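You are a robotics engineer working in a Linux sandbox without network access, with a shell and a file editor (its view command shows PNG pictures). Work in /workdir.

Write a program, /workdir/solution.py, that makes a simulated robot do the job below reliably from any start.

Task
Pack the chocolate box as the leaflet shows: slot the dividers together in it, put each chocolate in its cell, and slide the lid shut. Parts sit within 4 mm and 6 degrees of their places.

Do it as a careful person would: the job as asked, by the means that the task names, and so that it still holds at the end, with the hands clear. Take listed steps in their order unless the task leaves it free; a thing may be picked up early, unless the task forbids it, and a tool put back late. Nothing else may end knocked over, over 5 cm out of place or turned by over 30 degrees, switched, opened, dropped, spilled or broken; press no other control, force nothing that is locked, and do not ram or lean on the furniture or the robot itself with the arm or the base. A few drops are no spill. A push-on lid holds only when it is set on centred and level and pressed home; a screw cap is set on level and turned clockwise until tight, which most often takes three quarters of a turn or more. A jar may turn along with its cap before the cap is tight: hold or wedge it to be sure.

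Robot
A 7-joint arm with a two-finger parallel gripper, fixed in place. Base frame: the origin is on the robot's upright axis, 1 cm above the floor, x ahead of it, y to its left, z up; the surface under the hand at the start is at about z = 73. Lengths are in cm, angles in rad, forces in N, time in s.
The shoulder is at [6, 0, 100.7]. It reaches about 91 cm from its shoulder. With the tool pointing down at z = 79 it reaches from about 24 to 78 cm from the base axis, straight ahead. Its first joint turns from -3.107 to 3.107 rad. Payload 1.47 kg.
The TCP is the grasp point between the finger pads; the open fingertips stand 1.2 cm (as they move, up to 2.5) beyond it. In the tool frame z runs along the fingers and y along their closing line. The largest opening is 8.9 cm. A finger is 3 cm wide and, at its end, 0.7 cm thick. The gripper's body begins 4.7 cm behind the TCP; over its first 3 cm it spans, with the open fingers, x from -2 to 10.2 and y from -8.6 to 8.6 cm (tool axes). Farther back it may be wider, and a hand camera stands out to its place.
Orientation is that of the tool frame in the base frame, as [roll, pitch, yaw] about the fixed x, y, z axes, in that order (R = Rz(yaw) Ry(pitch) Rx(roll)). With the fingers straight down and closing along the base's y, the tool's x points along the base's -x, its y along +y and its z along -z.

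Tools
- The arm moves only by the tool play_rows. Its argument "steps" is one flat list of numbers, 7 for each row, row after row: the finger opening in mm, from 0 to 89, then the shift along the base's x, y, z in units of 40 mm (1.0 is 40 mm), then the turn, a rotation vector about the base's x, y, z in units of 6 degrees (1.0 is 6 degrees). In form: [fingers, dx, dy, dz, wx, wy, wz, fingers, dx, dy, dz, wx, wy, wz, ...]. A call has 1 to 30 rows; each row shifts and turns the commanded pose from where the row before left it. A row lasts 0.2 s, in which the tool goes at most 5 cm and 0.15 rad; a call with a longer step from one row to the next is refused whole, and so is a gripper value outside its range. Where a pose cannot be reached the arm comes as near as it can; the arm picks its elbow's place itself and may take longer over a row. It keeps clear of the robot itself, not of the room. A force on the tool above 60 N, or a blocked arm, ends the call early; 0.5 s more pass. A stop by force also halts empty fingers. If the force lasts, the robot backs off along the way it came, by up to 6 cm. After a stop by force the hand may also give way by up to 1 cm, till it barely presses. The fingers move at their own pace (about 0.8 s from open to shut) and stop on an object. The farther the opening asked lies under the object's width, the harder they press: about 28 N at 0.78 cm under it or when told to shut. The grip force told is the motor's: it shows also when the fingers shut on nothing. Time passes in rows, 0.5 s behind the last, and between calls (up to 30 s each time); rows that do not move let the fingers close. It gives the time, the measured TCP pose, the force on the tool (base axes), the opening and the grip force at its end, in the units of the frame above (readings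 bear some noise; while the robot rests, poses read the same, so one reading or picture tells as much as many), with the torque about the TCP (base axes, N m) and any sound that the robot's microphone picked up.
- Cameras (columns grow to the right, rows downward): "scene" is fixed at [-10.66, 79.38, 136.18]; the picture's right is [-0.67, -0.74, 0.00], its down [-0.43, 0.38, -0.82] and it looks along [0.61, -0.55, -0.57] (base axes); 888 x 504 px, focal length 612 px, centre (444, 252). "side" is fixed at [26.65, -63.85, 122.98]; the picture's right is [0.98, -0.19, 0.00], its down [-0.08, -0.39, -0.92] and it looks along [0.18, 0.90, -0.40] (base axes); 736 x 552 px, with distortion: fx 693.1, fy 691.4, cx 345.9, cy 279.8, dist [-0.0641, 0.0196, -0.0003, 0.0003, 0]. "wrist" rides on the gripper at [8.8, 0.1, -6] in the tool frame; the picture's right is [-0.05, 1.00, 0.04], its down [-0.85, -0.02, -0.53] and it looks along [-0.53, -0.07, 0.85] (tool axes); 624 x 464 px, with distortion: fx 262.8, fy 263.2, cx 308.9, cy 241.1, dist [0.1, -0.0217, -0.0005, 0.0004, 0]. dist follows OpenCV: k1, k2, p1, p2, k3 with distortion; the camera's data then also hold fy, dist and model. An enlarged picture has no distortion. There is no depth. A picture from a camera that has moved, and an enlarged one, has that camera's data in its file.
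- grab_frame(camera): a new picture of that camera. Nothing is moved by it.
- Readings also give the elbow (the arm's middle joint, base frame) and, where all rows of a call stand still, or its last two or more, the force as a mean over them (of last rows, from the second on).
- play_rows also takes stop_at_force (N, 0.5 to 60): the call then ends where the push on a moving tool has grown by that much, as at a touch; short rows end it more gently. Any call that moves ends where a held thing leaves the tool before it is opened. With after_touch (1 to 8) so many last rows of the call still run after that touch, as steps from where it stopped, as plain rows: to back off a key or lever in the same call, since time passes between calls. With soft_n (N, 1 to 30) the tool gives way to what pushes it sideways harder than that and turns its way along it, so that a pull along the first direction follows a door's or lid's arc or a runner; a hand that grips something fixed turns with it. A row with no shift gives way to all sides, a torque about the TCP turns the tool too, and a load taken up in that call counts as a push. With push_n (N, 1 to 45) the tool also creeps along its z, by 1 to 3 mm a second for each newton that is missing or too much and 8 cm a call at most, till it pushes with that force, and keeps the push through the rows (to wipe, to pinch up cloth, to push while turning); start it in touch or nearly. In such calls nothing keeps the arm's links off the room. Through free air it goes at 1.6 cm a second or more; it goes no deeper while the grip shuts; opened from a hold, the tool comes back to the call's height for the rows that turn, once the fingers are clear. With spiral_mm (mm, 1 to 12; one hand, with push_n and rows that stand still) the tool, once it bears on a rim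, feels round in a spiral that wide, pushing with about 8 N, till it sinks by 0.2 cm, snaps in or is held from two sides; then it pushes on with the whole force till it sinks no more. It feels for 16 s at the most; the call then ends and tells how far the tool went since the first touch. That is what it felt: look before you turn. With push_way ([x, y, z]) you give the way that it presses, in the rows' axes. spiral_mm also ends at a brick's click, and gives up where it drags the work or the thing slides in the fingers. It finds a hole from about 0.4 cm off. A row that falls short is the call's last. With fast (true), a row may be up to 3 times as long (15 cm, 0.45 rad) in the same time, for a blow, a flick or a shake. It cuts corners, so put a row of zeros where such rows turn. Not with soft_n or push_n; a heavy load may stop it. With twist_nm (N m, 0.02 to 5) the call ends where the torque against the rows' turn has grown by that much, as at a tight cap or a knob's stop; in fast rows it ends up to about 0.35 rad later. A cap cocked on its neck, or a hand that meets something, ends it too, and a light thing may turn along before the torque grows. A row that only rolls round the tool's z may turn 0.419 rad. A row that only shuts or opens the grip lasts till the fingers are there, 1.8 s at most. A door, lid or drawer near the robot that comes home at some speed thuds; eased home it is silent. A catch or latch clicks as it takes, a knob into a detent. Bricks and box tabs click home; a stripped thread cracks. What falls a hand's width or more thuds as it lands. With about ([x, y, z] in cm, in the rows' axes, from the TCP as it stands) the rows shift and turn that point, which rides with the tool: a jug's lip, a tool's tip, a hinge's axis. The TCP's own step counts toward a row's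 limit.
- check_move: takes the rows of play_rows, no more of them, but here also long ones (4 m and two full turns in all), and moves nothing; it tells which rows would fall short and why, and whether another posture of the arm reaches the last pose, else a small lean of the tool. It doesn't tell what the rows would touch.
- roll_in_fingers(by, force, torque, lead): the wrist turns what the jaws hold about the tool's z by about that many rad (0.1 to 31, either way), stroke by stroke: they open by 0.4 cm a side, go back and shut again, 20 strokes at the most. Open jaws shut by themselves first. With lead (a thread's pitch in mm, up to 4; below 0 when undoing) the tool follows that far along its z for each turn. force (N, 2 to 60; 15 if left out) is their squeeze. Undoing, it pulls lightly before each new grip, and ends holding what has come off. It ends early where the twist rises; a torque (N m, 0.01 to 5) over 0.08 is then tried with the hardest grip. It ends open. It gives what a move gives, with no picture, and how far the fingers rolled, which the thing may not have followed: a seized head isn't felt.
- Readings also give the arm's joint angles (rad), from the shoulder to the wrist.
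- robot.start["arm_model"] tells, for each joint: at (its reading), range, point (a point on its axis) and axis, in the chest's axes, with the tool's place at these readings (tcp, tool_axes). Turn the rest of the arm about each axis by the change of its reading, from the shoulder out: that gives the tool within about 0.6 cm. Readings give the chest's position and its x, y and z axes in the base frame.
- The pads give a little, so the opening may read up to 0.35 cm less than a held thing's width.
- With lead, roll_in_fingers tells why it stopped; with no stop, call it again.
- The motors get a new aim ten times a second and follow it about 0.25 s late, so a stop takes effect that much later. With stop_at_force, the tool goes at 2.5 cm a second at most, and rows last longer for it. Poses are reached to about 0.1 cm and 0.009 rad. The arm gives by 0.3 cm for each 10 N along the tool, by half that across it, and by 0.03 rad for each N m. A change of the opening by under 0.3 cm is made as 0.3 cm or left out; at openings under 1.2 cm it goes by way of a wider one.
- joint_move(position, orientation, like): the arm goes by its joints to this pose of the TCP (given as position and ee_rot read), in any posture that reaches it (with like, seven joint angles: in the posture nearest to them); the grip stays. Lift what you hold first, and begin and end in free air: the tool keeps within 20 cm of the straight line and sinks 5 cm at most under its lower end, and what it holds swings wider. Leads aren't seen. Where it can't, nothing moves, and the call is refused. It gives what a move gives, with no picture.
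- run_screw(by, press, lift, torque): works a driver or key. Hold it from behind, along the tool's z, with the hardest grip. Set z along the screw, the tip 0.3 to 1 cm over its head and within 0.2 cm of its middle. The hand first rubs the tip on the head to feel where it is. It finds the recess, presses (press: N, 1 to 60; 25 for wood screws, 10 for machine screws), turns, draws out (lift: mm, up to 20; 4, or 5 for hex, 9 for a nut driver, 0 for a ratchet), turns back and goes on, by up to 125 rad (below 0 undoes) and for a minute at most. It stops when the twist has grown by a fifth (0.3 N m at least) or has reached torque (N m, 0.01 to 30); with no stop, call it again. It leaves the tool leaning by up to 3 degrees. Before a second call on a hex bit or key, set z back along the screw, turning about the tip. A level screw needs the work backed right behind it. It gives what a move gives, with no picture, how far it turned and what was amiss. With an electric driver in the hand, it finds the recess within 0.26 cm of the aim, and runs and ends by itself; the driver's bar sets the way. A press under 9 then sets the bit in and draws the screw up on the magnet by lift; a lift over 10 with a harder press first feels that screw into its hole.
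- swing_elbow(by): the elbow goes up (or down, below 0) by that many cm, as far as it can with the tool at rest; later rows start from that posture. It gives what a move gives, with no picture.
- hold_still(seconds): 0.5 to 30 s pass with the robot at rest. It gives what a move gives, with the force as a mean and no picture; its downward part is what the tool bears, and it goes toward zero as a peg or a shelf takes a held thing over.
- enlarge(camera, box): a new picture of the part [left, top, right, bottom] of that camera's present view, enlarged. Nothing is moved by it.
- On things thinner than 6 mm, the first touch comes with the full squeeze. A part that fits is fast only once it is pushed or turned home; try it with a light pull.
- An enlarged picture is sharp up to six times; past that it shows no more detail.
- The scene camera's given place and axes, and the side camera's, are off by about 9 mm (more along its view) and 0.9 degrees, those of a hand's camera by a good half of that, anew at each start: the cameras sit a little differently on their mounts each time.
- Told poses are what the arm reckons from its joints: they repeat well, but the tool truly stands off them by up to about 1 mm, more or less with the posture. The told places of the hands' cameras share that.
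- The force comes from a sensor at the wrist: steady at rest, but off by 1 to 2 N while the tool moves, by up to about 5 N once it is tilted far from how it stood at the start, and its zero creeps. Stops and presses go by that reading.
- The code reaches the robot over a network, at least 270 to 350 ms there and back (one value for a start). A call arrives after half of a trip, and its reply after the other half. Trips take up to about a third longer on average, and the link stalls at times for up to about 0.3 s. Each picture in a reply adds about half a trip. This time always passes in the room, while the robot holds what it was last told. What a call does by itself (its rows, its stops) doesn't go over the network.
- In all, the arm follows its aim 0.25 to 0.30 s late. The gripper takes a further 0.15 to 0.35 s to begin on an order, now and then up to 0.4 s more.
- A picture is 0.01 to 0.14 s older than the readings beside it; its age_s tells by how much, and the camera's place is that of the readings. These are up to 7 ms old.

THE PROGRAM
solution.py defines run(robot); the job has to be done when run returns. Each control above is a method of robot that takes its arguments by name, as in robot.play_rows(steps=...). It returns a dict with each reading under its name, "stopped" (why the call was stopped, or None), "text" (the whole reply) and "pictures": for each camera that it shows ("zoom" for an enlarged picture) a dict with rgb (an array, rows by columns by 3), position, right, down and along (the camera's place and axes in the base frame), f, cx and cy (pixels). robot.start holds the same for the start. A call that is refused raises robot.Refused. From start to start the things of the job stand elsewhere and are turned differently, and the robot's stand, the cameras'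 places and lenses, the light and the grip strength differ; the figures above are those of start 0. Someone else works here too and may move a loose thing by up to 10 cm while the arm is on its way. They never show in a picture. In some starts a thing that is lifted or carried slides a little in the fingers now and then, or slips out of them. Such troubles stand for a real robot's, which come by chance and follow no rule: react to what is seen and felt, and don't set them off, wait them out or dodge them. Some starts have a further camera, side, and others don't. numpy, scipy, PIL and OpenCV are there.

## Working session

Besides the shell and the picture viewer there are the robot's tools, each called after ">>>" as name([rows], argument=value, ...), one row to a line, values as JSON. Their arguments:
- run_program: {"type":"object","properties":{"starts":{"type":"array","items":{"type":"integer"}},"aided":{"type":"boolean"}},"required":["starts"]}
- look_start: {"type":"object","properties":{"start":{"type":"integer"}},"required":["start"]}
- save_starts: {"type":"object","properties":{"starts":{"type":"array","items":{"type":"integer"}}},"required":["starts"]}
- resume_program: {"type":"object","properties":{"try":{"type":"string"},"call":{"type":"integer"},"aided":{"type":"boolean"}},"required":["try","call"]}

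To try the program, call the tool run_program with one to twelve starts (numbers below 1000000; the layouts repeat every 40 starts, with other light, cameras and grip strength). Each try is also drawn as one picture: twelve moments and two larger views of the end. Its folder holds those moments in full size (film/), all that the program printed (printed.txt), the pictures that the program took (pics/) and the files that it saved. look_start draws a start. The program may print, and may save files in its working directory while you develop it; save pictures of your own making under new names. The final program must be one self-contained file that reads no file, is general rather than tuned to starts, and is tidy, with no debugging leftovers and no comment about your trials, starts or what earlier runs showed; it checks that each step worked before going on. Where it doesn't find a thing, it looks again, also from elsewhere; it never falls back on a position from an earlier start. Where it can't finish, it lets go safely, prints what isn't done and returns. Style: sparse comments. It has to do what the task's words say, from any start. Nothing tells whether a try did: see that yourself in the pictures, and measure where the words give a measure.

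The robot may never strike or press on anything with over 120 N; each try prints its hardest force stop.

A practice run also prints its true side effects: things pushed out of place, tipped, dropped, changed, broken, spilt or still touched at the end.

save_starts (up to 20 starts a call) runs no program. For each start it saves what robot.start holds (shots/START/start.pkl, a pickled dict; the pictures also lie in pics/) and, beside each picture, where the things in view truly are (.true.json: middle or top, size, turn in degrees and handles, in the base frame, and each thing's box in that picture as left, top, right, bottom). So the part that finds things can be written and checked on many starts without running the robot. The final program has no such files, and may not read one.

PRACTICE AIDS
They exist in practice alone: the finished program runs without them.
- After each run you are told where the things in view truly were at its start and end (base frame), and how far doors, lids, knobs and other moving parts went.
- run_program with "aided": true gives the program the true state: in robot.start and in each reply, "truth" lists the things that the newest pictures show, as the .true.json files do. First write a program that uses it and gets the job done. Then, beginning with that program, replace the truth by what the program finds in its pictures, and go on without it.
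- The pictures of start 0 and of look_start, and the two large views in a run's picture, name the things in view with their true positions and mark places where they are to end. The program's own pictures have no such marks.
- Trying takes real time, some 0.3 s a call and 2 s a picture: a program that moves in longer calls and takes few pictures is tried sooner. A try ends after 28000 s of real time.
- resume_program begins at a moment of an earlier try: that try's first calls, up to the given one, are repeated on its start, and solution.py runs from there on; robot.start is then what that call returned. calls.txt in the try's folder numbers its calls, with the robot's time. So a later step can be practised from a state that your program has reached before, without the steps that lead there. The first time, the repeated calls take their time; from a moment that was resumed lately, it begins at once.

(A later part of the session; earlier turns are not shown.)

>>> run_program(starts=[146,147,148,149,150,151,152,153,154,155,156,157])

```text
start 146: the program ran to its end; ended at 823 s after 432 calls; force stops 0; side effects: none; picture: runs/048_start146/film.png
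truly, at the start (base frame, cm): chocolate box middle [28.6, 59.7, 76.9], turned 109.0 degrees; long divider middle [3.3, 78.0, 76.5], turned 57.0 degrees; short divider middle [7.7, 75.8, 76.5], turned -121.0 degrees; short divider middle [9.9, 71.8, 76.5], turned -128.0 degrees; short divider middle [12.8, 70.3, 76.5], turned -122.0 degrees; dark chocolate truffle middle [41.4, 40.8, 76.5], turned -4.0 degrees; gold foil praline middle [44.3, 45.7, 76.7], turned 170.0 degrees; white chocolate praline middle [43.6, 35.7, 76.3], turned 44.0 degrees; red foil praline middle [52.8, 28.8, 76.4], turned -169.0 degrees; white chocolate praline middle [51.2, 40.1, 76.3], turned 32.0 degrees; red foil praline middle [58.6, 32.0, 76.4], turned 46.0 degrees; dark chocolate truffle middle [48.9, 32.0, 76.5], turned -28.0 degrees; gold foil praline middle [55.5, 36.4, 76.7], turned 106.0 degrees; sliding lid middle [62.1, 52.9, 76.8], turned -55.0 degrees; divider block middle [7.9, 75.0, 75.3], turned -33.0 degrees
truly, at the end (base frame, cm): chocolate box middle [29.8, 59.3, 76.9], turned 170.0 degrees; long divider middle [29.8, 59.3, 76.5], turned -10.0 degrees; short divider middle [34.2, 58.5, 76.5], turned -101.0 degrees; short divider middle [29.9, 59.3, 76.5], turned -100.0 degrees; short divider middle [25.5, 60.1, 76.5], turned -100.0 degrees; dark chocolate truffle middle [35.9, 55.9, 76.4], turned 77.0 degrees; gold foil praline middle [31.4, 56.6, 76.5], turned -157.0 degrees; white chocolate praline middle [27.3, 57.6, 76.1], turned 83.0 degrees; red foil praline middle [32.4, 61.2, 76.2], turned -120.0 degrees; white chocolate praline middle [36.8, 60.3, 76.1], turned 24.0 degrees; red foil praline middle [23.0, 58.1, 76.2], turned 50.0 degrees; dark chocolate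 truffle middle [28.1, 62.0, 76.4], turned 42.0 degrees; gold foil praline middle [23.7, 62.7, 76.5], turned -165.0 degrees; sliding lid middle [29.5, 59.3, 79.2], turned 170.0 degrees; divider block middle [7.9, 75.0, 75.3], turned -33.0 degrees; chocolate box leaflet middle [44.4, 85.6, 88.8], turned -33.0 degrees
The box is packed and its lid is shut.

start 147: the program ran to its end; ended at 772 s after 396 calls; force stops 0; side effects: none; picture: runs/048_start147/film.png
truly, at the start (base frame, cm): chocolate box middle [38.2, 53.0, 77.2], turned -87.0 degrees; long divider middle [19.8, 72.3, 76.8], turned 68.0 degrees; short divider middle [22.3, 69.5, 76.8], turned -123.0 degrees; short divider middle [23.8, 68.2, 76.8], turned -118.0 degrees; short divider middle [26.9, 66.5, 76.8], turned 62.0 degrees; dark chocolate truffle middle [55.6, 24.5, 76.8], turned -11.0 degrees; gold foil praline middle [60.7, 17.6, 77.0], turned -26.0 degrees; white chocolate praline middle [48.7, 32.5, 76.6], turned 144.0 degrees; red foil praline middle [53.8, 28.3, 76.7], turned -142.0 degrees; white chocolate praline middle [64.3, 20.0, 76.6], turned 122.0 degrees; red foil praline middle [52.4, 35.2, 76.7], turned 171.0 degrees; dark chocolate truffle middle [59.0, 29.6, 76.8], turned -63.0 degrees; gold foil praline middle [60.8, 24.4, 77.0], turned 70.0 degrees; sliding lid middle [73.1, 31.1, 77.1], turned -173.0 degrees
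truly, at the end (base frame, cm): chocolate box middle [38.2, 53.9, 77.2], turned -88.0 degrees; long divider middle [38.2, 53.9, 76.7], turned 92.0 degrees; short divider middle [38.1, 58.2, 76.7], turned -178.0 degrees; short divider middle [38.2, 53.9, 76.7], turned -178.0 degrees; short divider middle [38.3, 49.7, 76.7], turned 2.0 degrees; dark chocolate truffle middle [36.2, 51.7, 76.7], turned -111.0 degrees; gold foil praline middle [40.3, 56.1, 76.8], turned -34.0 degrees; white chocolate praline middle [36.0, 60.2, 76.4], turned 56.0 degrees; red foil praline middle [36.0, 56.0, 76.5], turned 177.0 degrees; white chocolate praline middle [40.6, 51.9, 76.4], turned 110.0 degrees; red foil praline middle [40.5, 47.7, 76.5], turned -79.0 degrees; dark chocolate truffle middle [40.2, 60.5, 76.7], turned -54.0 degrees; gold foil praline middle [36.3, 47.6, 76.8], turned 83.0 degrees; sliding lid middle [38.2, 53.6, 79.3], turned -88.0 degrees; divider block middle [22.2, 69.0, 75.7], turned -28.0 degrees; chocolate platter middle [57.3, 26.9, 75.3], turned -54.0 degrees
The box is packed and its lid is shut.

start 148: the program ran to its end; ended at 832 s after 438 calls; force stops 0; side effects: none; picture: runs/048_start148/film.png
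truly, at the start (base frame, cm): chocolate box middle [38.9, 47.3, 77.2], turned 88.0 degrees; long divider middle [15.9, 52.0, 76.9], turned 16.0 degrees; short divider middle [14.7, 47.5, 76.9], turned -147.0 degrees; short divider middle [17.7, 45.3, 76.9], turned -155.0 degrees; short divider middle [18.0, 43.0, 76.9], turned -158.0 degrees; dark chocolate truffle middle [49.9, 14.7, 76.8], turned 119.0 degrees; gold foil praline middle [43.4, 23.3, 77.0], turned -167.0 degrees; white chocolate praline middle [41.2, 14.5, 76.6], turned -95.0 degrees; red foil praline middle [48.6, 7.9, 76.7], turned 85.0 degrees; white chocolate praline middle [48.2, 21.4, 76.6], turned -112.0 degrees; red foil praline middle [54.1, 8.9, 76.7], turned 117.0 degrees; dark chocolate truffle middle [46.8, 12.0, 76.8], turned -160.0 degrees; gold foil praline middle [39.7, 19.9, 77.0], turned 0.0 degrees; sliding lid middle [58.3, 29.3, 77.1], turned -36.0 degrees; divider block middle [15.9, 48.1, 75.7], turned -68.0 degrees
truly, at the end (base frame, cm): chocolate box middle [41.4, 48.6, 77.2], turned 149.0 degrees; long divider middle [41.4, 48.6, 76.8], turned 149.0 degrees; short divider middle [37.6, 50.9, 76.8], turned -121.0 degrees; short divider middle [41.4, 48.6, 76.8], turned 59.0 degrees; short divider middle [45.3, 46.3, 76.8], turned -121.0 degrees; dark chocolate truffle middle [46.0, 43.1, 76.7], turned 31.0 degrees; gold foil praline middle [36.7, 54.0, 76.8], turned -92.0 degrees; white chocolate praline middle [48.3, 47.3, 76.5], turned -108.0 degrees; red foil praline middle [44.4, 49.5, 76.6], turned 131.0 degrees; white chocolate praline middle [38.2, 47.9, 76.5], turned -85.0 degrees; red foil praline middle [34.5, 50.1, 76.6], turned 117.0 degrees; dark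 chocolate truffle middle [40.7, 51.7, 76.7], turned -72.0 degrees; gold foil praline middle [41.8, 45.7, 76.8], turned 27.0 degrees; sliding lid middle [41.1, 48.7, 79.5], turned 149.0 degrees; divider block middle [15.9, 48.1, 75.7], turned -68.0 degrees; chocolate box leaflet middle [58.6, 63.9, 88.2], turned -58.0 degrees
The box is packed and its lid is shut.

start 149: the program ran to its end; ended at 152 s after 65 calls; force stops 0; side effects: none; picture: runs/048_start149/film.png
truly, at the start (base frame, cm): chocolate box middle [41.5, 34.1, 76.3], turned 126.0 degrees; long divider middle [19.5, 59.4, 76.0], turned 52.0 degrees; short divider middle [23.8, 54.9, 76.0], turned -116.0 degrees; short divider middle [27.2, 53.3, 76.0], turned -116.0 degrees; short divider middle [30.5, 51.7, 76.0], turned -116.0 degrees; dark chocolate truffle middle [42.5, 6.4, 75.9], turned -176.0 degrees; gold foil praline middle [46.1, -1.3, 76.0], turned -117.0 degrees; white chocolate praline middle [45.7, 3.1, 75.6], turned 81.0 degrees; red foil praline middle [51.0, -7.7, 75.7], turned 153.0 degrees; white chocolate praline middle [52.8, 2.1, 75.6], turned -14.0 degrees; red foil praline middle [58.5, -1.8, 75.7], turned -36.0 degrees; dark chocolate truffle middle [50.5, 8.6, 75.9], turned -54.0 degrees; gold foil praline middle [45.9, 9.1, 76.0], turned 147.0 degrees; sliding lid middle [66.5, 17.2, 76.0], turned -72.0 degrees; chocolate platter middle [49.4, 1.9, 74.3], turned -52.0 degrees; lid rest middle [60.9, 17.2, 74.6], turned -129.0 degrees
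truly, at the end (base frame, cm): chocolate box middle [41.3, 33.8, 76.3], turned 125.0 degrees; long divider middle [19.5, 59.4, 76.0], turned 52.0 degrees; short divider middle [23.8, 54.9, 76.0], turned -116.0 degrees; short divider middle [27.2, 53.3, 76.0], turned -116.0 degrees; short divider middle [30.5, 51.7, 76.0], turned -116.0 degrees; dark chocolate truffle middle [42.5, 6.4, 75.9], turned -176.0 degrees; gold foil praline middle [46.1, -1.3, 76.0], turned -117.0 degrees; white chocolate praline middle [45.7, 3.1, 75.6], turned 81.0 degrees; red foil praline middle [51.0, -7.7, 75.7], turned 153.0 degrees; white chocolate praline middle [52.8, 2.1, 75.6], turned -14.0 degrees; red foil praline middle [58.5, -1.8, 75.7], turned -36.0 degrees; dark chocolate truffle middle [50.5, 8.6, 75.9], turned -54.0 degrees; gold foil praline middle [45.9, 9.1, 76.0], turned 147.0 degrees; sliding lid middle [66.5, 17.2, 76.0], turned -72.0 degrees; chocolate box leaflet middle [53.4, 57.9, 87.7], turned -35.0 degrees; lid rest middle [60.9, 17.2, 74.6], turned -129.0 degrees
The long divider: no place to look from.
The long divider: no place to look from.
The long divider: no place to look from.
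The long divider: no place to look from.
The long divider: no place to look from.
The long divider: no place to look from.
The long divider: no place to look from.
The long divider: no place to look from.
The long divider: no place to look from.
Not done from this step on. The long divider: it did not work after several attempts.

start 150: the program ran to its end; ended at 503 s after 239 calls; force stops 0; side effects: none; picture: runs/048_start150/film.png
truly, at the start (base frame, cm): chocolate box middle [38.1, 39.6, 75.8], turned 7.0 degrees; long divider middle [8.5, 55.9, 75.5], turned 37.0 degrees; short divider middle [9.2, 52.7, 75.5], turned -151.0 degrees; short divider middle [10.1, 50.5, 75.5], turned -149.0 degrees; short divider middle [12.0, 47.2, 75.5], turned -149.0 degrees; dark chocolate truffle middle [48.9, 16.1, 75.4], turned 171.0 degrees; gold foil praline middle [49.0, 21.1, 75.6], turned 39.0 degrees; white chocolate praline middle [60.6, 7.7, 75.2], turned -59.0 degrees; red foil praline middle [44.7, 16.0, 75.3], turned -88.0 degrees; white chocolate praline middle [50.6, 9.9, 75.2], turned -79.0 degrees; red foil praline middle [57.3, 12.1, 75.3], turned 121.0 degrees; dark chocolate truffle middle [53.4, 18.1, 75.4], turned -180.0 degrees; gold foil praline middle [52.6, 4.1, 75.6], turned 169.0 degrees; sliding lid middle [64.4, 31.8, 75.7], turned 26.0 degrees; divider block middle [9.1, 52.1, 74.2], turned -59.0 degrees; chocolate box leaflet middle [52.3, 63.5, 87.1], turned -46.0 degrees
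truly, at the end (base frame, cm): chocolate box middle [38.0, 39.8, 75.8], turned -22.0 degrees; long divider middle [38.0, 39.8, 75.4], turned -22.0 degrees; short divider middle [33.8, 41.4, 75.4], turned 68.0 degrees; short divider middle [38.0, 39.8, 75.4], turned -111.0 degrees; short divider middle [42.3, 38.0, 75.4], turned -112.0 degrees; dark chocolate truffle middle [48.9, 16.1, 75.4], turned 171.0 degrees; gold foil praline middle [49.0, 21.1, 75.6], turned 39.0 degrees; white chocolate praline middle [60.6, 7.7, 75.2], turned -59.0 degrees; red foil praline middle [44.7, 16.0, 75.3], turned -88.0 degrees; white chocolate praline middle [50.6, 9.9, 75.2], turned -79.0 degrees; red foil praline middle [51.1, 42.4, 74.9], turned -91.0 degrees; dark chocolate truffle middle [53.4, 18.1, 75.4], turned -180.0 degrees; gold foil praline middle [52.6, 4.1, 75.6], turned 169.0 degrees; sliding lid middle [64.4, 31.8, 75.7], turned 26.0 degrees; chocolate platter middle [52.1, 12.9, 73.8], turned -57.0 degrees; lid rest middle [65.4, 30.9, 74.1], turned -27.0 degrees
The long divider: the part slipped out of the fingers.
Chocolate 1 (red): the part slipped out of the fingers.
Chocolate 1 (red): the chocolate is no longer where it was.
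Chocolate 1 (red): the chocolate is no longer where it was.
Chocolate 1 (red): the chocolate is no longer where it was.
Chocolate 1 (red): the chocolate is no longer where it was.
Chocolate 1 (red): the chocolate is no longer where it was.
Not done from this step on. Chocolate 1 (red): it did not work after several attempts.

start 151: the program ran to its end; ended at 826 s after 409 calls; force stops 0; side effects: none; picture: runs/048_start151/film.png
truly, at the start (base frame, cm): chocolate box middle [26.8, 33.0, 75.8], turned 152.0 degrees; long divider middle [13.7, 61.2, 75.5], turned 21.0 degrees; short divider middle [13.1, 58.2, 75.5], turned -168.0 degrees; short divider middle [14.0, 56.3, 75.5], turned -161.0 degrees; short divider middle [15.5, 50.4, 74.9], turned -165.0 degrees; dark chocolate truffle middle [46.0, 11.5, 75.5], turned -147.0 degrees; gold foil praline middle [36.8, 16.4, 75.6], turned 63.0 degrees; white chocolate praline middle [40.6, 15.6, 75.2], turned -39.0 degrees; red foil praline middle [50.9, 14.8, 75.3], turned 173.0 degrees; white chocolate praline middle [45.8, 17.3, 75.2], turned 106.0 degrees; red foil praline middle [42.0, 20.3, 75.3], turned -80.0 degrees; dark chocolate truffle middle [56.2, 5.7, 75.5], turned -69.0 degrees; gold foil praline middle [50.1, 6.9, 75.6], turned -24.0 degrees; sliding lid middle [58.0, 20.4, 75.8], turned 123.0 degrees; divider block middle [13.4, 58.0, 74.3], turned -71.0 degrees
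truly, at the end (base frame, cm): chocolate box middle [27.6, 32.6, 75.8], turned 151.0 degrees; long divider middle [27.6, 32.6, 75.4], turned 151.0 degrees; short divider middle [27.7, 32.6, 75.4], turned -119.0 degrees; short divider middle [31.4, 30.5, 75.4], turned -119.0 degrees; short divider middle [23.9, 34.7, 75.4], turned 61.0 degrees; dark chocolate truffle middle [32.1, 27.7, 75.3], turned -56.0 degrees; gold foil praline middle [23.1, 37.5, 75.5], turned 65.0 degrees; white chocolate praline middle [34.3, 31.4, 75.1], turned -67.0 degrees; red foil praline middle [20.9, 33.9, 75.2], turned -100.0 degrees; white chocolate praline middle [24.7, 31.9, 75.1], turned 175.0 degrees; red foil praline middle [30.6, 33.6, 75.2], turned -62.0 degrees; dark chocolate truffle middle [26.8, 35.6, 75.3], turned -21.0 degrees; gold foil praline middle [28.3, 29.9, 75.5], turned 36.0 degrees; sliding lid middle [27.4, 32.8, 78.0], turned 151.0 degrees; divider block middle [13.4, 58.0, 74.3], turned -71.0 degrees; chocolate platter middle [46.7, 13.1, 74.0], turned -50.0 degrees
The box is packed and its lid is shut.

start 152: the program ran to its end; ended at 802 s after 408 calls; force stops 0; side effects: none; picture: runs/048_start152/film.png
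truly, at the start (base frame, cm): chocolate box middle [35.8, 31.8, 76.2], turned 80.0 degrees; long divider middle [7.9, 56.1, 75.3], turned 56.0 degrees; short divider middle [10.7, 51.4, 75.9], turned -129.0 degrees; short divider middle [17.8, 48.9, 75.9], turned -128.0 degrees; short divider middle [18.7, 44.8, 75.9], turned -130.0 degrees; dark chocolate truffle middle [47.6, 8.0, 75.8], turned -103.0 degrees; gold foil praline middle [53.1, 1.1, 75.9], turned 66.0 degrees; white chocolate praline middle [49.6, 3.6, 75.6], turned -54.0 degrees; red foil praline middle [57.3, -6.6, 75.7], turned -61.0 degrees; white chocolate praline middle [56.3, 8.3, 75.6], turned 134.0 degrees; red foil praline middle [59.9, -3.3, 75.7], turned 48.0 degrees; dark chocolate truffle middle [51.1, 14.5, 75.8], turned -28.0 degrees; gold foil praline middle [58.9, 4.2, 75.9], turned 28.0 degrees; sliding lid middle [67.5, 17.8, 76.1], turned -66.0 degrees; divider block middle [14.2, 50.1, 74.7], turned -43.0 degrees
truly, at the end (base frame, cm): chocolate box middle [34.0, 28.6, 76.2], turned 90.0 degrees; long divider middle [34.0, 28.6, 75.8], turned 90.0 degrees; short divider middle [34.0, 28.6, 75.8], turned 180.0 degrees; short divider middle [34.1, 32.9, 75.8], turned -180.0 degrees; short divider middle [34.0, 24.2, 75.8], turned 180.0 degrees; dark chocolate truffle middle [36.2, 30.7, 75.7], turned -68.0 degrees; gold foil praline middle [36.2, 35.2, 75.9], turned 13.0 degrees; white chocolate praline middle [36.3, 22.0, 75.5], turned 80.0 degrees; red foil praline middle [36.3, 26.5, 75.6], turned -64.0 degrees; white chocolate praline middle [31.8, 30.8, 75.5], turned 143.0 degrees; red foil praline middle [31.7, 35.1, 75.6], turned 1.0 degrees; dark chocolate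 truffle middle [31.8, 22.1, 75.7], turned -82.0 degrees; gold foil praline middle [31.7, 26.4, 75.9], turned 32.0 degrees; sliding lid middle [34.0, 28.9, 78.5], turned 90.0 degrees; divider block middle [14.2, 50.0, 74.7], turned -43.0 degrees; chocolate box leaflet middle [57.5, 57.1, 86.6], turned -38.0 degrees
The box is packed and its lid is shut.

start 153: the program ran to its end; ended at 773 s after 399 calls; force stops 0; side effects: none; picture: runs/048_start153/film.png
truly, at the start (base frame, cm): chocolate box middle [28.2, 53.8, 76.3], turned 9.0 degrees; long divider middle [3.3, 73.0, 76.0], turned 61.0 degrees; short divider middle [7.9, 66.7, 76.0], turned -122.0 degrees; short divider middle [10.6, 66.6, 76.0], turned -121.0 degrees; short divider middle [13.8, 64.7, 76.0], turned -121.0 degrees; dark chocolate truffle middle [42.9, 26.9, 75.9], turned 103.0 degrees; gold foil praline middle [49.8, 20.3, 76.0], turned -8.0 degrees; white chocolate praline middle [44.8, 22.3, 75.6], turned 87.0 degrees; red foil praline middle [53.8, 17.1, 75.7], turned 92.0 degrees; white chocolate praline middle [48.6, 28.7, 75.6], turned -26.0 degrees; red foil praline middle [58.2, 19.0, 75.7], turned 133.0 degrees; dark chocolate truffle middle [44.2, 33.1, 75.9], turned 74.0 degrees; gold foil praline middle [56.1, 24.4, 76.0], turned -102.0 degrees; sliding lid middle [55.1, 43.7, 76.2], turned -49.0 degrees; chocolate platter middle [50.7, 24.1, 74.3], turned -42.0 degrees; lid rest middle [59.3, 42.3, 74.6], turned -20.0 degrees
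truly, at the end (base frame, cm): chocolate box middle [24.3, 55.9, 76.3], turned -22.0 degrees; long divider middle [24.3, 55.9, 75.9], turned -22.0 degrees; short divider middle [24.2, 55.9, 75.9], turned -112.0 degrees; short divider middle [20.1, 57.6, 75.9], turned -112.0 degrees; short divider middle [28.5, 54.2, 75.9], turned -112.0 degrees; dark chocolate truffle middle [25.5, 52.9, 75.8], turned 97.0 degrees; gold foil praline middle [29.7, 51.2, 75.9], turned 119.0 degrees; white chocolate praline middle [17.1, 56.4, 75.5], turned 80.0 degrees; red foil praline middle [21.3, 54.7, 75.6], turned 143.0 degrees; white chocolate praline middle [27.2, 57.4, 75.5], turned 14.0 degrees; red foil praline middle [31.4, 55.5, 75.6], turned 140.0 degrees; dark chocolate truffle middle [19.2, 60.8, 75.8], turned 148.0 degrees; gold foil praline middle [23.2, 58.8, 75.9], turned -64.0 degrees; sliding lid middle [24.6, 55.8, 78.7], turned -22.0 degrees; divider block middle [9.0, 67.6, 74.8], turned -32.0 degrees; lid rest middle [59.2, 42.3, 74.6], turned -20.0 degrees
The box is packed and its lid is shut.

start 154: the program ran to its end; ended at 970 s after 503 calls; force stops 0; side effects: none; picture: runs/048_start154/film.png
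truly, at the start (base frame, cm): chocolate box middle [49.5, 31.5, 77.0], turned -158.0 degrees; long divider middle [23.2, 53.9, 76.6], turned 81.0 degrees; short divider middle [28.2, 53.0, 76.6], turned -99.0 degrees; short divider middle [31.7, 52.4, 76.6], turned -99.0 degrees; short divider middle [35.2, 51.8, 76.6], turned -99.0 degrees; dark chocolate truffle middle [57.0, -1.0, 76.6], turned 94.0 degrees; gold foil praline middle [45.7, 7.1, 76.7], turned 37.0 degrees; white chocolate praline middle [49.5, 3.7, 76.4], turned 130.0 degrees; red foil praline middle [57.3, -6.1, 76.5], turned -69.0 degrees; white chocolate praline middle [56.0, 6.7, 76.4], turned -48.0 degrees; red foil praline middle [62.1, -6.3, 76.5], turned -4.0 degrees; dark chocolate truffle middle [53.3, 12.0, 76.6], turned 159.0 degrees; gold foil praline middle [53.0, -1.3, 76.7], turned -140.0 degrees; sliding lid middle [62.8, 15.6, 76.9], turned 118.0 degrees; chocolate platter middle [54.4, 1.5, 75.1], turned -57.0 degrees
truly, at the end (base frame, cm): chocolate box middle [48.4, 40.2, 77.0], turned -159.0 degrees; long divider middle [48.4, 40.2, 76.5], turned 21.0 degrees; short divider middle [48.5, 40.2, 76.5], turned 111.0 degrees; short divider middle [44.3, 38.7, 76.5], turned 111.0 degrees; short divider middle [52.5, 41.8, 76.5], turned 111.0 degrees; dark chocolate truffle middle [45.6, 41.4, 76.4], turned 28.0 degrees; gold foil praline middle [41.6, 40.0, 76.6], turned -44.0 degrees; white chocolate praline middle [47.2, 37.2, 76.2], turned 64.0 degrees; red foil praline middle [49.6, 43.0, 76.3], turned -151.0 degrees; white chocolate praline middle [53.7, 44.7, 76.2], turned -4.0 degrees; red foil praline middle [43.4, 36.0, 76.3], turned 74.0 degrees; dark chocolate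 truffle middle [55.2, 40.4, 76.4], turned -59.0 degrees; gold foil praline middle [51.3, 38.8, 76.6], turned 136.0 degrees; sliding lid middle [48.1, 40.2, 79.2], turned -159.0 degrees; lid rest middle [61.6, 17.5, 75.4], turned -76.0 degrees; divider block middle [29.8, 52.7, 75.5], turned -9.0 degrees
The box is packed and its lid is shut.

start 155: the program ran to its end; ended at 1833 s after 933 calls; force stops 0; side effects: none; picture: runs/048_start155/film.png
truly, at the start (base frame, cm): chocolate box middle [45.7, 31.6, 76.0], turned 38.0 degrees; long divider middle [41.5, 57.8, 75.6], turned -5.0 degrees; short divider middle [43.2, 50.6, 75.7], turned 163.0 degrees; short divider middle [43.9, 48.2, 75.7], turned 168.0 degrees; short divider middle [43.8, 45.8, 75.7], turned 166.0 degrees; dark chocolate truffle middle [43.2, 10.1, 75.6], turned 141.0 degrees; gold foil praline middle [46.6, -1.7, 75.7], turned -100.0 degrees; white chocolate praline middle [43.2, 3.4, 75.4], turned 159.0 degrees; red foil praline middle [49.2, 7.5, 75.5], turned -47.0 degrees; white chocolate praline middle [45.1, -11.7, 75.4], turned -123.0 degrees; red foil praline middle [51.4, 1.7, 75.5], turned 166.0 degrees; dark chocolate truffle middle [50.5, -8.5, 75.6], turned 60.0 degrees; gold foil praline middle [50.6, -2.6, 75.7], turned -9.0 degrees; sliding lid middle [79.3, 3.9, 75.7], turned 48.0 degrees; chocolate platter middle [48.4, 0.0, 74.1], turned -83.0 degrees
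truly, at the end (base frame, cm): chocolate box middle [47.2, 21.2, 76.3], turned 143.0 degrees; long divider middle [47.1, 21.2, 75.9], turned -37.0 degrees; short divider middle [47.1, 21.2, 75.9], turned -127.0 degrees; short divider middle [50.6, 18.6, 75.7], turned -128.0 degrees; short divider middle [43.7, 23.9, 76.0], turned 53.0 degrees; dark chocolate truffle middle [46.8, 24.5, 75.9], turned 177.0 degrees; gold foil praline middle [47.6, 18.1, 75.9], turned -52.0 degrees; white chocolate praline middle [53.8, 19.0, 75.3], turned 121.0 degrees; red foil praline middle [40.6, 23.5, 75.9], turned -58.0 degrees; white chocolate praline middle [44.2, 20.9, 75.6], turned -56.0 degrees; red foil praline middle [50.3, 21.7, 75.6], turned -139.0 degrees; dark chocolate truffle middle [51.0, 15.5, 75.6], turned 164.0 degrees; gold foil praline middle [43.3, 27.1, 76.2], turned 66.0 degrees; sliding lid middle [41.9, 36.7, 75.5], turned 97.0 degrees; chocolate platter middle [49.0, -5.0, 74.1], turned -83.0 degrees; divider block middle [44.4, 50.4, 74.5], turned -101.0 degrees
The lid: the lid does not enter the grooves.
The lid: it did not work after several attempts.
The lid: it did not work after several attempts.
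The lid: it did not work after several attempts.
The lid: it did not work after several attempts.
The lid: it did not work after several attempts.
The lid: it did not work after several attempts.
Not done from this step on. The lid: it did not work after several attempts.

start 156: the program ran to its end; ended at 848 s after 438 calls; force stops 0; side effects: none; picture: runs/048_start156/film.png
truly, at the start (base frame, cm): chocolate box middle [18.3, 40.8, 76.9], turned 2.0 degrees; long divider middle [-0.7, 72.4, 76.5], turned 23.0 degrees; short divider middle [-2.5, 68.2, 76.5], turned -173.0 degrees; short divider middle [0.7, 63.3, 76.5], turned -166.0 degrees; short divider middle [1.5, 59.8, 76.5], turned 14.0 degrees; dark chocolate truffle middle [32.2, 23.2, 76.5], turned 88.0 degrees; gold foil praline middle [40.9, 18.4, 76.6], turned -22.0 degrees; white chocolate praline middle [36.9, 23.4, 76.2], turned 110.0 degrees; red foil praline middle [49.1, 14.7, 76.3], turned -13.0 degrees; white chocolate praline middle [37.9, 28.0, 76.2], turned -142.0 degrees; red foil praline middle [51.2, 19.7, 76.3], turned 162.0 degrees; dark chocolate truffle middle [32.4, 30.1, 76.5], turned 2.0 degrees; gold foil praline middle [43.8, 24.9, 76.6], turned 2.0 degrees; sliding lid middle [45.8, 45.5, 76.4], turned -8.0 degrees; chocolate platter middle [41.6, 23.6, 74.9], turned -29.0 degrees; lid rest middle [44.8, 43.9, 75.2], turned -73.0 degrees
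truly, at the end (base frame, cm): chocolate box middle [12.3, 40.4, 76.9], turned 4.0 degrees; long divider middle [12.4, 40.4, 76.4], turned -176.0 degrees; short divider middle [7.9, 40.1, 76.4], turned -86.0 degrees; short divider middle [12.3, 40.4, 76.4], turned 94.0 degrees; short divider middle [16.8, 40.7, 76.4], turned -86.0 degrees; dark chocolate truffle middle [14.8, 38.3, 76.4], turned 153.0 degrees; gold foil praline middle [10.0, 42.6, 76.5], turned 42.0 degrees; white chocolate praline middle [5.9, 37.7, 76.1], turned 128.0 degrees; red foil praline middle [18.9, 43.3, 76.2], turned 65.0 degrees; white chocolate praline middle [14.4, 42.9, 76.1], turned -91.0 degrees; red foil praline middle [10.3, 38.0, 76.2], turned -133.0 degrees; dark chocolate truffle middle [5.7, 42.2, 76.4], turned -83.0 degrees; gold foil praline middle [19.1, 38.7, 76.5], turned 64.0 degrees; sliding lid middle [12.7, 40.4, 79.2], turned 4.0 degrees; chocolate platter middle [41.6, 23.6, 74.9], turned -29.0 degrees; lid rest middle [44.8, 43.9, 75.2], turned -73.0 degrees
The box is packed and its lid is shut.

start 157: the program ran to its end; ended at 871 s after 437 calls; force stops 0; side effects: none; picture: runs/048_start157/film.png
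truly, at the start (base frame, cm): chocolate box middle [21.3, 50.5, 75.7], turned -137.0 degrees; long divider middle [3.3, 62.3, 75.4], turned 70.0 degrees; short divider middle [6.4, 61.1, 75.4], turned -117.0 degrees; short divider middle [12.7, 59.7, 75.4], turned -115.0 degrees; short divider middle [15.3, 56.4, 75.4], turned -124.0 degrees; dark chocolate truffle middle [51.7, 15.8, 75.4], turned 96.0 degrees; gold foil praline middle [35.6, 25.2, 75.5], turned -20.0 degrees; white chocolate praline middle [36.7, 19.0, 75.2], turned -23.0 degrees; red foil praline middle [46.5, 21.5, 75.3], turned -138.0 degrees; white chocolate praline middle [39.5, 21.9, 75.2], turned 74.0 degrees; red foil praline middle [43.0, 12.6, 75.3], turned 123.0 degrees; dark chocolate truffle middle [31.7, 22.7, 75.4], turned 50.0 degrees; gold foil praline middle [48.6, 10.3, 75.5], turned -108.0 degrees; sliding lid middle [44.8, 34.9, 75.7], turned -91.0 degrees; divider block middle [10.0, 60.9, 74.2], turned -29.0 degrees; lid rest middle [45.2, 33.8, 74.1], turned -43.0 degrees
truly, at the end (base frame, cm): chocolate box middle [21.9, 51.4, 75.7], turned -137.0 degrees; long divider middle [21.9, 51.4, 75.3], turned 43.0 degrees; short divider middle [21.9, 51.4, 75.3], turned 133.0 degrees; short divider middle [25.0, 54.3, 75.3], turned 133.0 degrees; short divider middle [18.7, 48.5, 75.3], turned 133.0 degrees; dark chocolate truffle middle [28.0, 54.2, 75.2], turned -107.0 degrees; gold foil praline middle [15.7, 48.7, 75.4], turned -76.0 degrees; white chocolate praline middle [25.2, 57.4, 75.0], turned 34.0 degrees; red foil praline middle [18.7, 45.5, 75.1], turned -83.0 degrees; white chocolate praline middle [21.9, 48.2, 75.0], turned -12.0 degrees; red foil praline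 middle [22.1, 54.4, 75.1], turned 61.0 degrees; dark chocolate truffle middle [18.8, 51.4, 75.2], turned -118.0 degrees; gold foil praline middle [25.0, 51.2, 75.4], turned -168.0 degrees; sliding lid middle [21.6, 51.2, 77.9], turned -137.0 degrees; divider block middle [9.9, 60.9, 74.2], turned -28.0 degrees; chocolate box leaflet middle [38.7, 67.8, 86.1], turned -37.0 degrees
Chocolate 6 (dark): the part slipped out of the fingers.
The box is packed and its lid is shut.
```

```bash
cd /workdir && ls && ls src dev exp && wc -l src/*.py && ls runs | tail -15 && cat runs/048_start149/printed.txt | head -40
```

```text
__pycache__
build.sh
dev
exp
final.py
pics
runs
shots
solution.py
src
start0
viz
dev:
cal.pkl
common.py
final_v1.py
geo0.py
geo1.py
geo2.py
judge.py
lib.py
mkresume.py
mont.py
n.sh
ratios.py
sub.py
summ.py
summ2.py
summ3.py
t_awk.py
t_box.py
t_cal.py
t_calls.py
t_cell.py
t_cell2.py
t_cg.py
t_chart.py
t_choc.py
t_div.py
t_done.py
t_droop.py
t_drop3.py
t_drop4.py
t_drops.py
t_f56.py
t_fall.py
t_fall2.py
t_feed.py
t_flat.py
t_grips.py
t_held.py
t_ih.py
t_ih2.py
t_lid.py
t_lid2.py
t_lidstat.py
t_plat.py
t_slips.py
t_stroke.py
t_x.py
t_z.py
tile.py
x_box.npy
x_boxz.npy

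exp:
bay.py
drop.py
drop2.py
drop3.py
drop4.py
e1.py
e2.py
e3.py
e4.py
e5.py
grip.py
lib0.py
lidonly.py
offc.py
pushtest.py
rest.py
rub.py
spy.py
state.py

src:
a_base.py
a_debug.py
b_arm.py
c_view.py
c_w.py
d_kit.py
e_leaflet.py
f_box.py
g_dividers.py
g_fallen.py
h_sweets.py
j_job.py
k_steps.py
   147 src/a_base.py
    18 src/a_debug.py
   216 src/b_arm.py
   218 src/c_view.py
    70 src/c_w.py
    26 src/d_kit.py
    61 src/e_leaflet.py
    75 src/f_box.py
   120 src/g_dividers.py
    52 src/g_fallen.py
    80 src/h_sweets.py
   229 src/j_job.py
   872 src/k_steps.py
  2184 total
045_start50
046_start63
047_start56
048_start146
048_start147
048_start148
048_start149
048_start150
048_start151
048_start152
048_start153
048_start154
048_start155
048_start156
048_start157
The long divider: no place to look from.
The long divider: no place to look from.
The long divider: no place to look from.
The long divider: no place to look from.
The long divider: no place to look from.
The long divider: no place to look from.
The long divider: no place to look from.
The long divider: no place to look from.
The long divider: no place to look from.
Not done from this step on. The long divider: it did not work after several attempts.
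```

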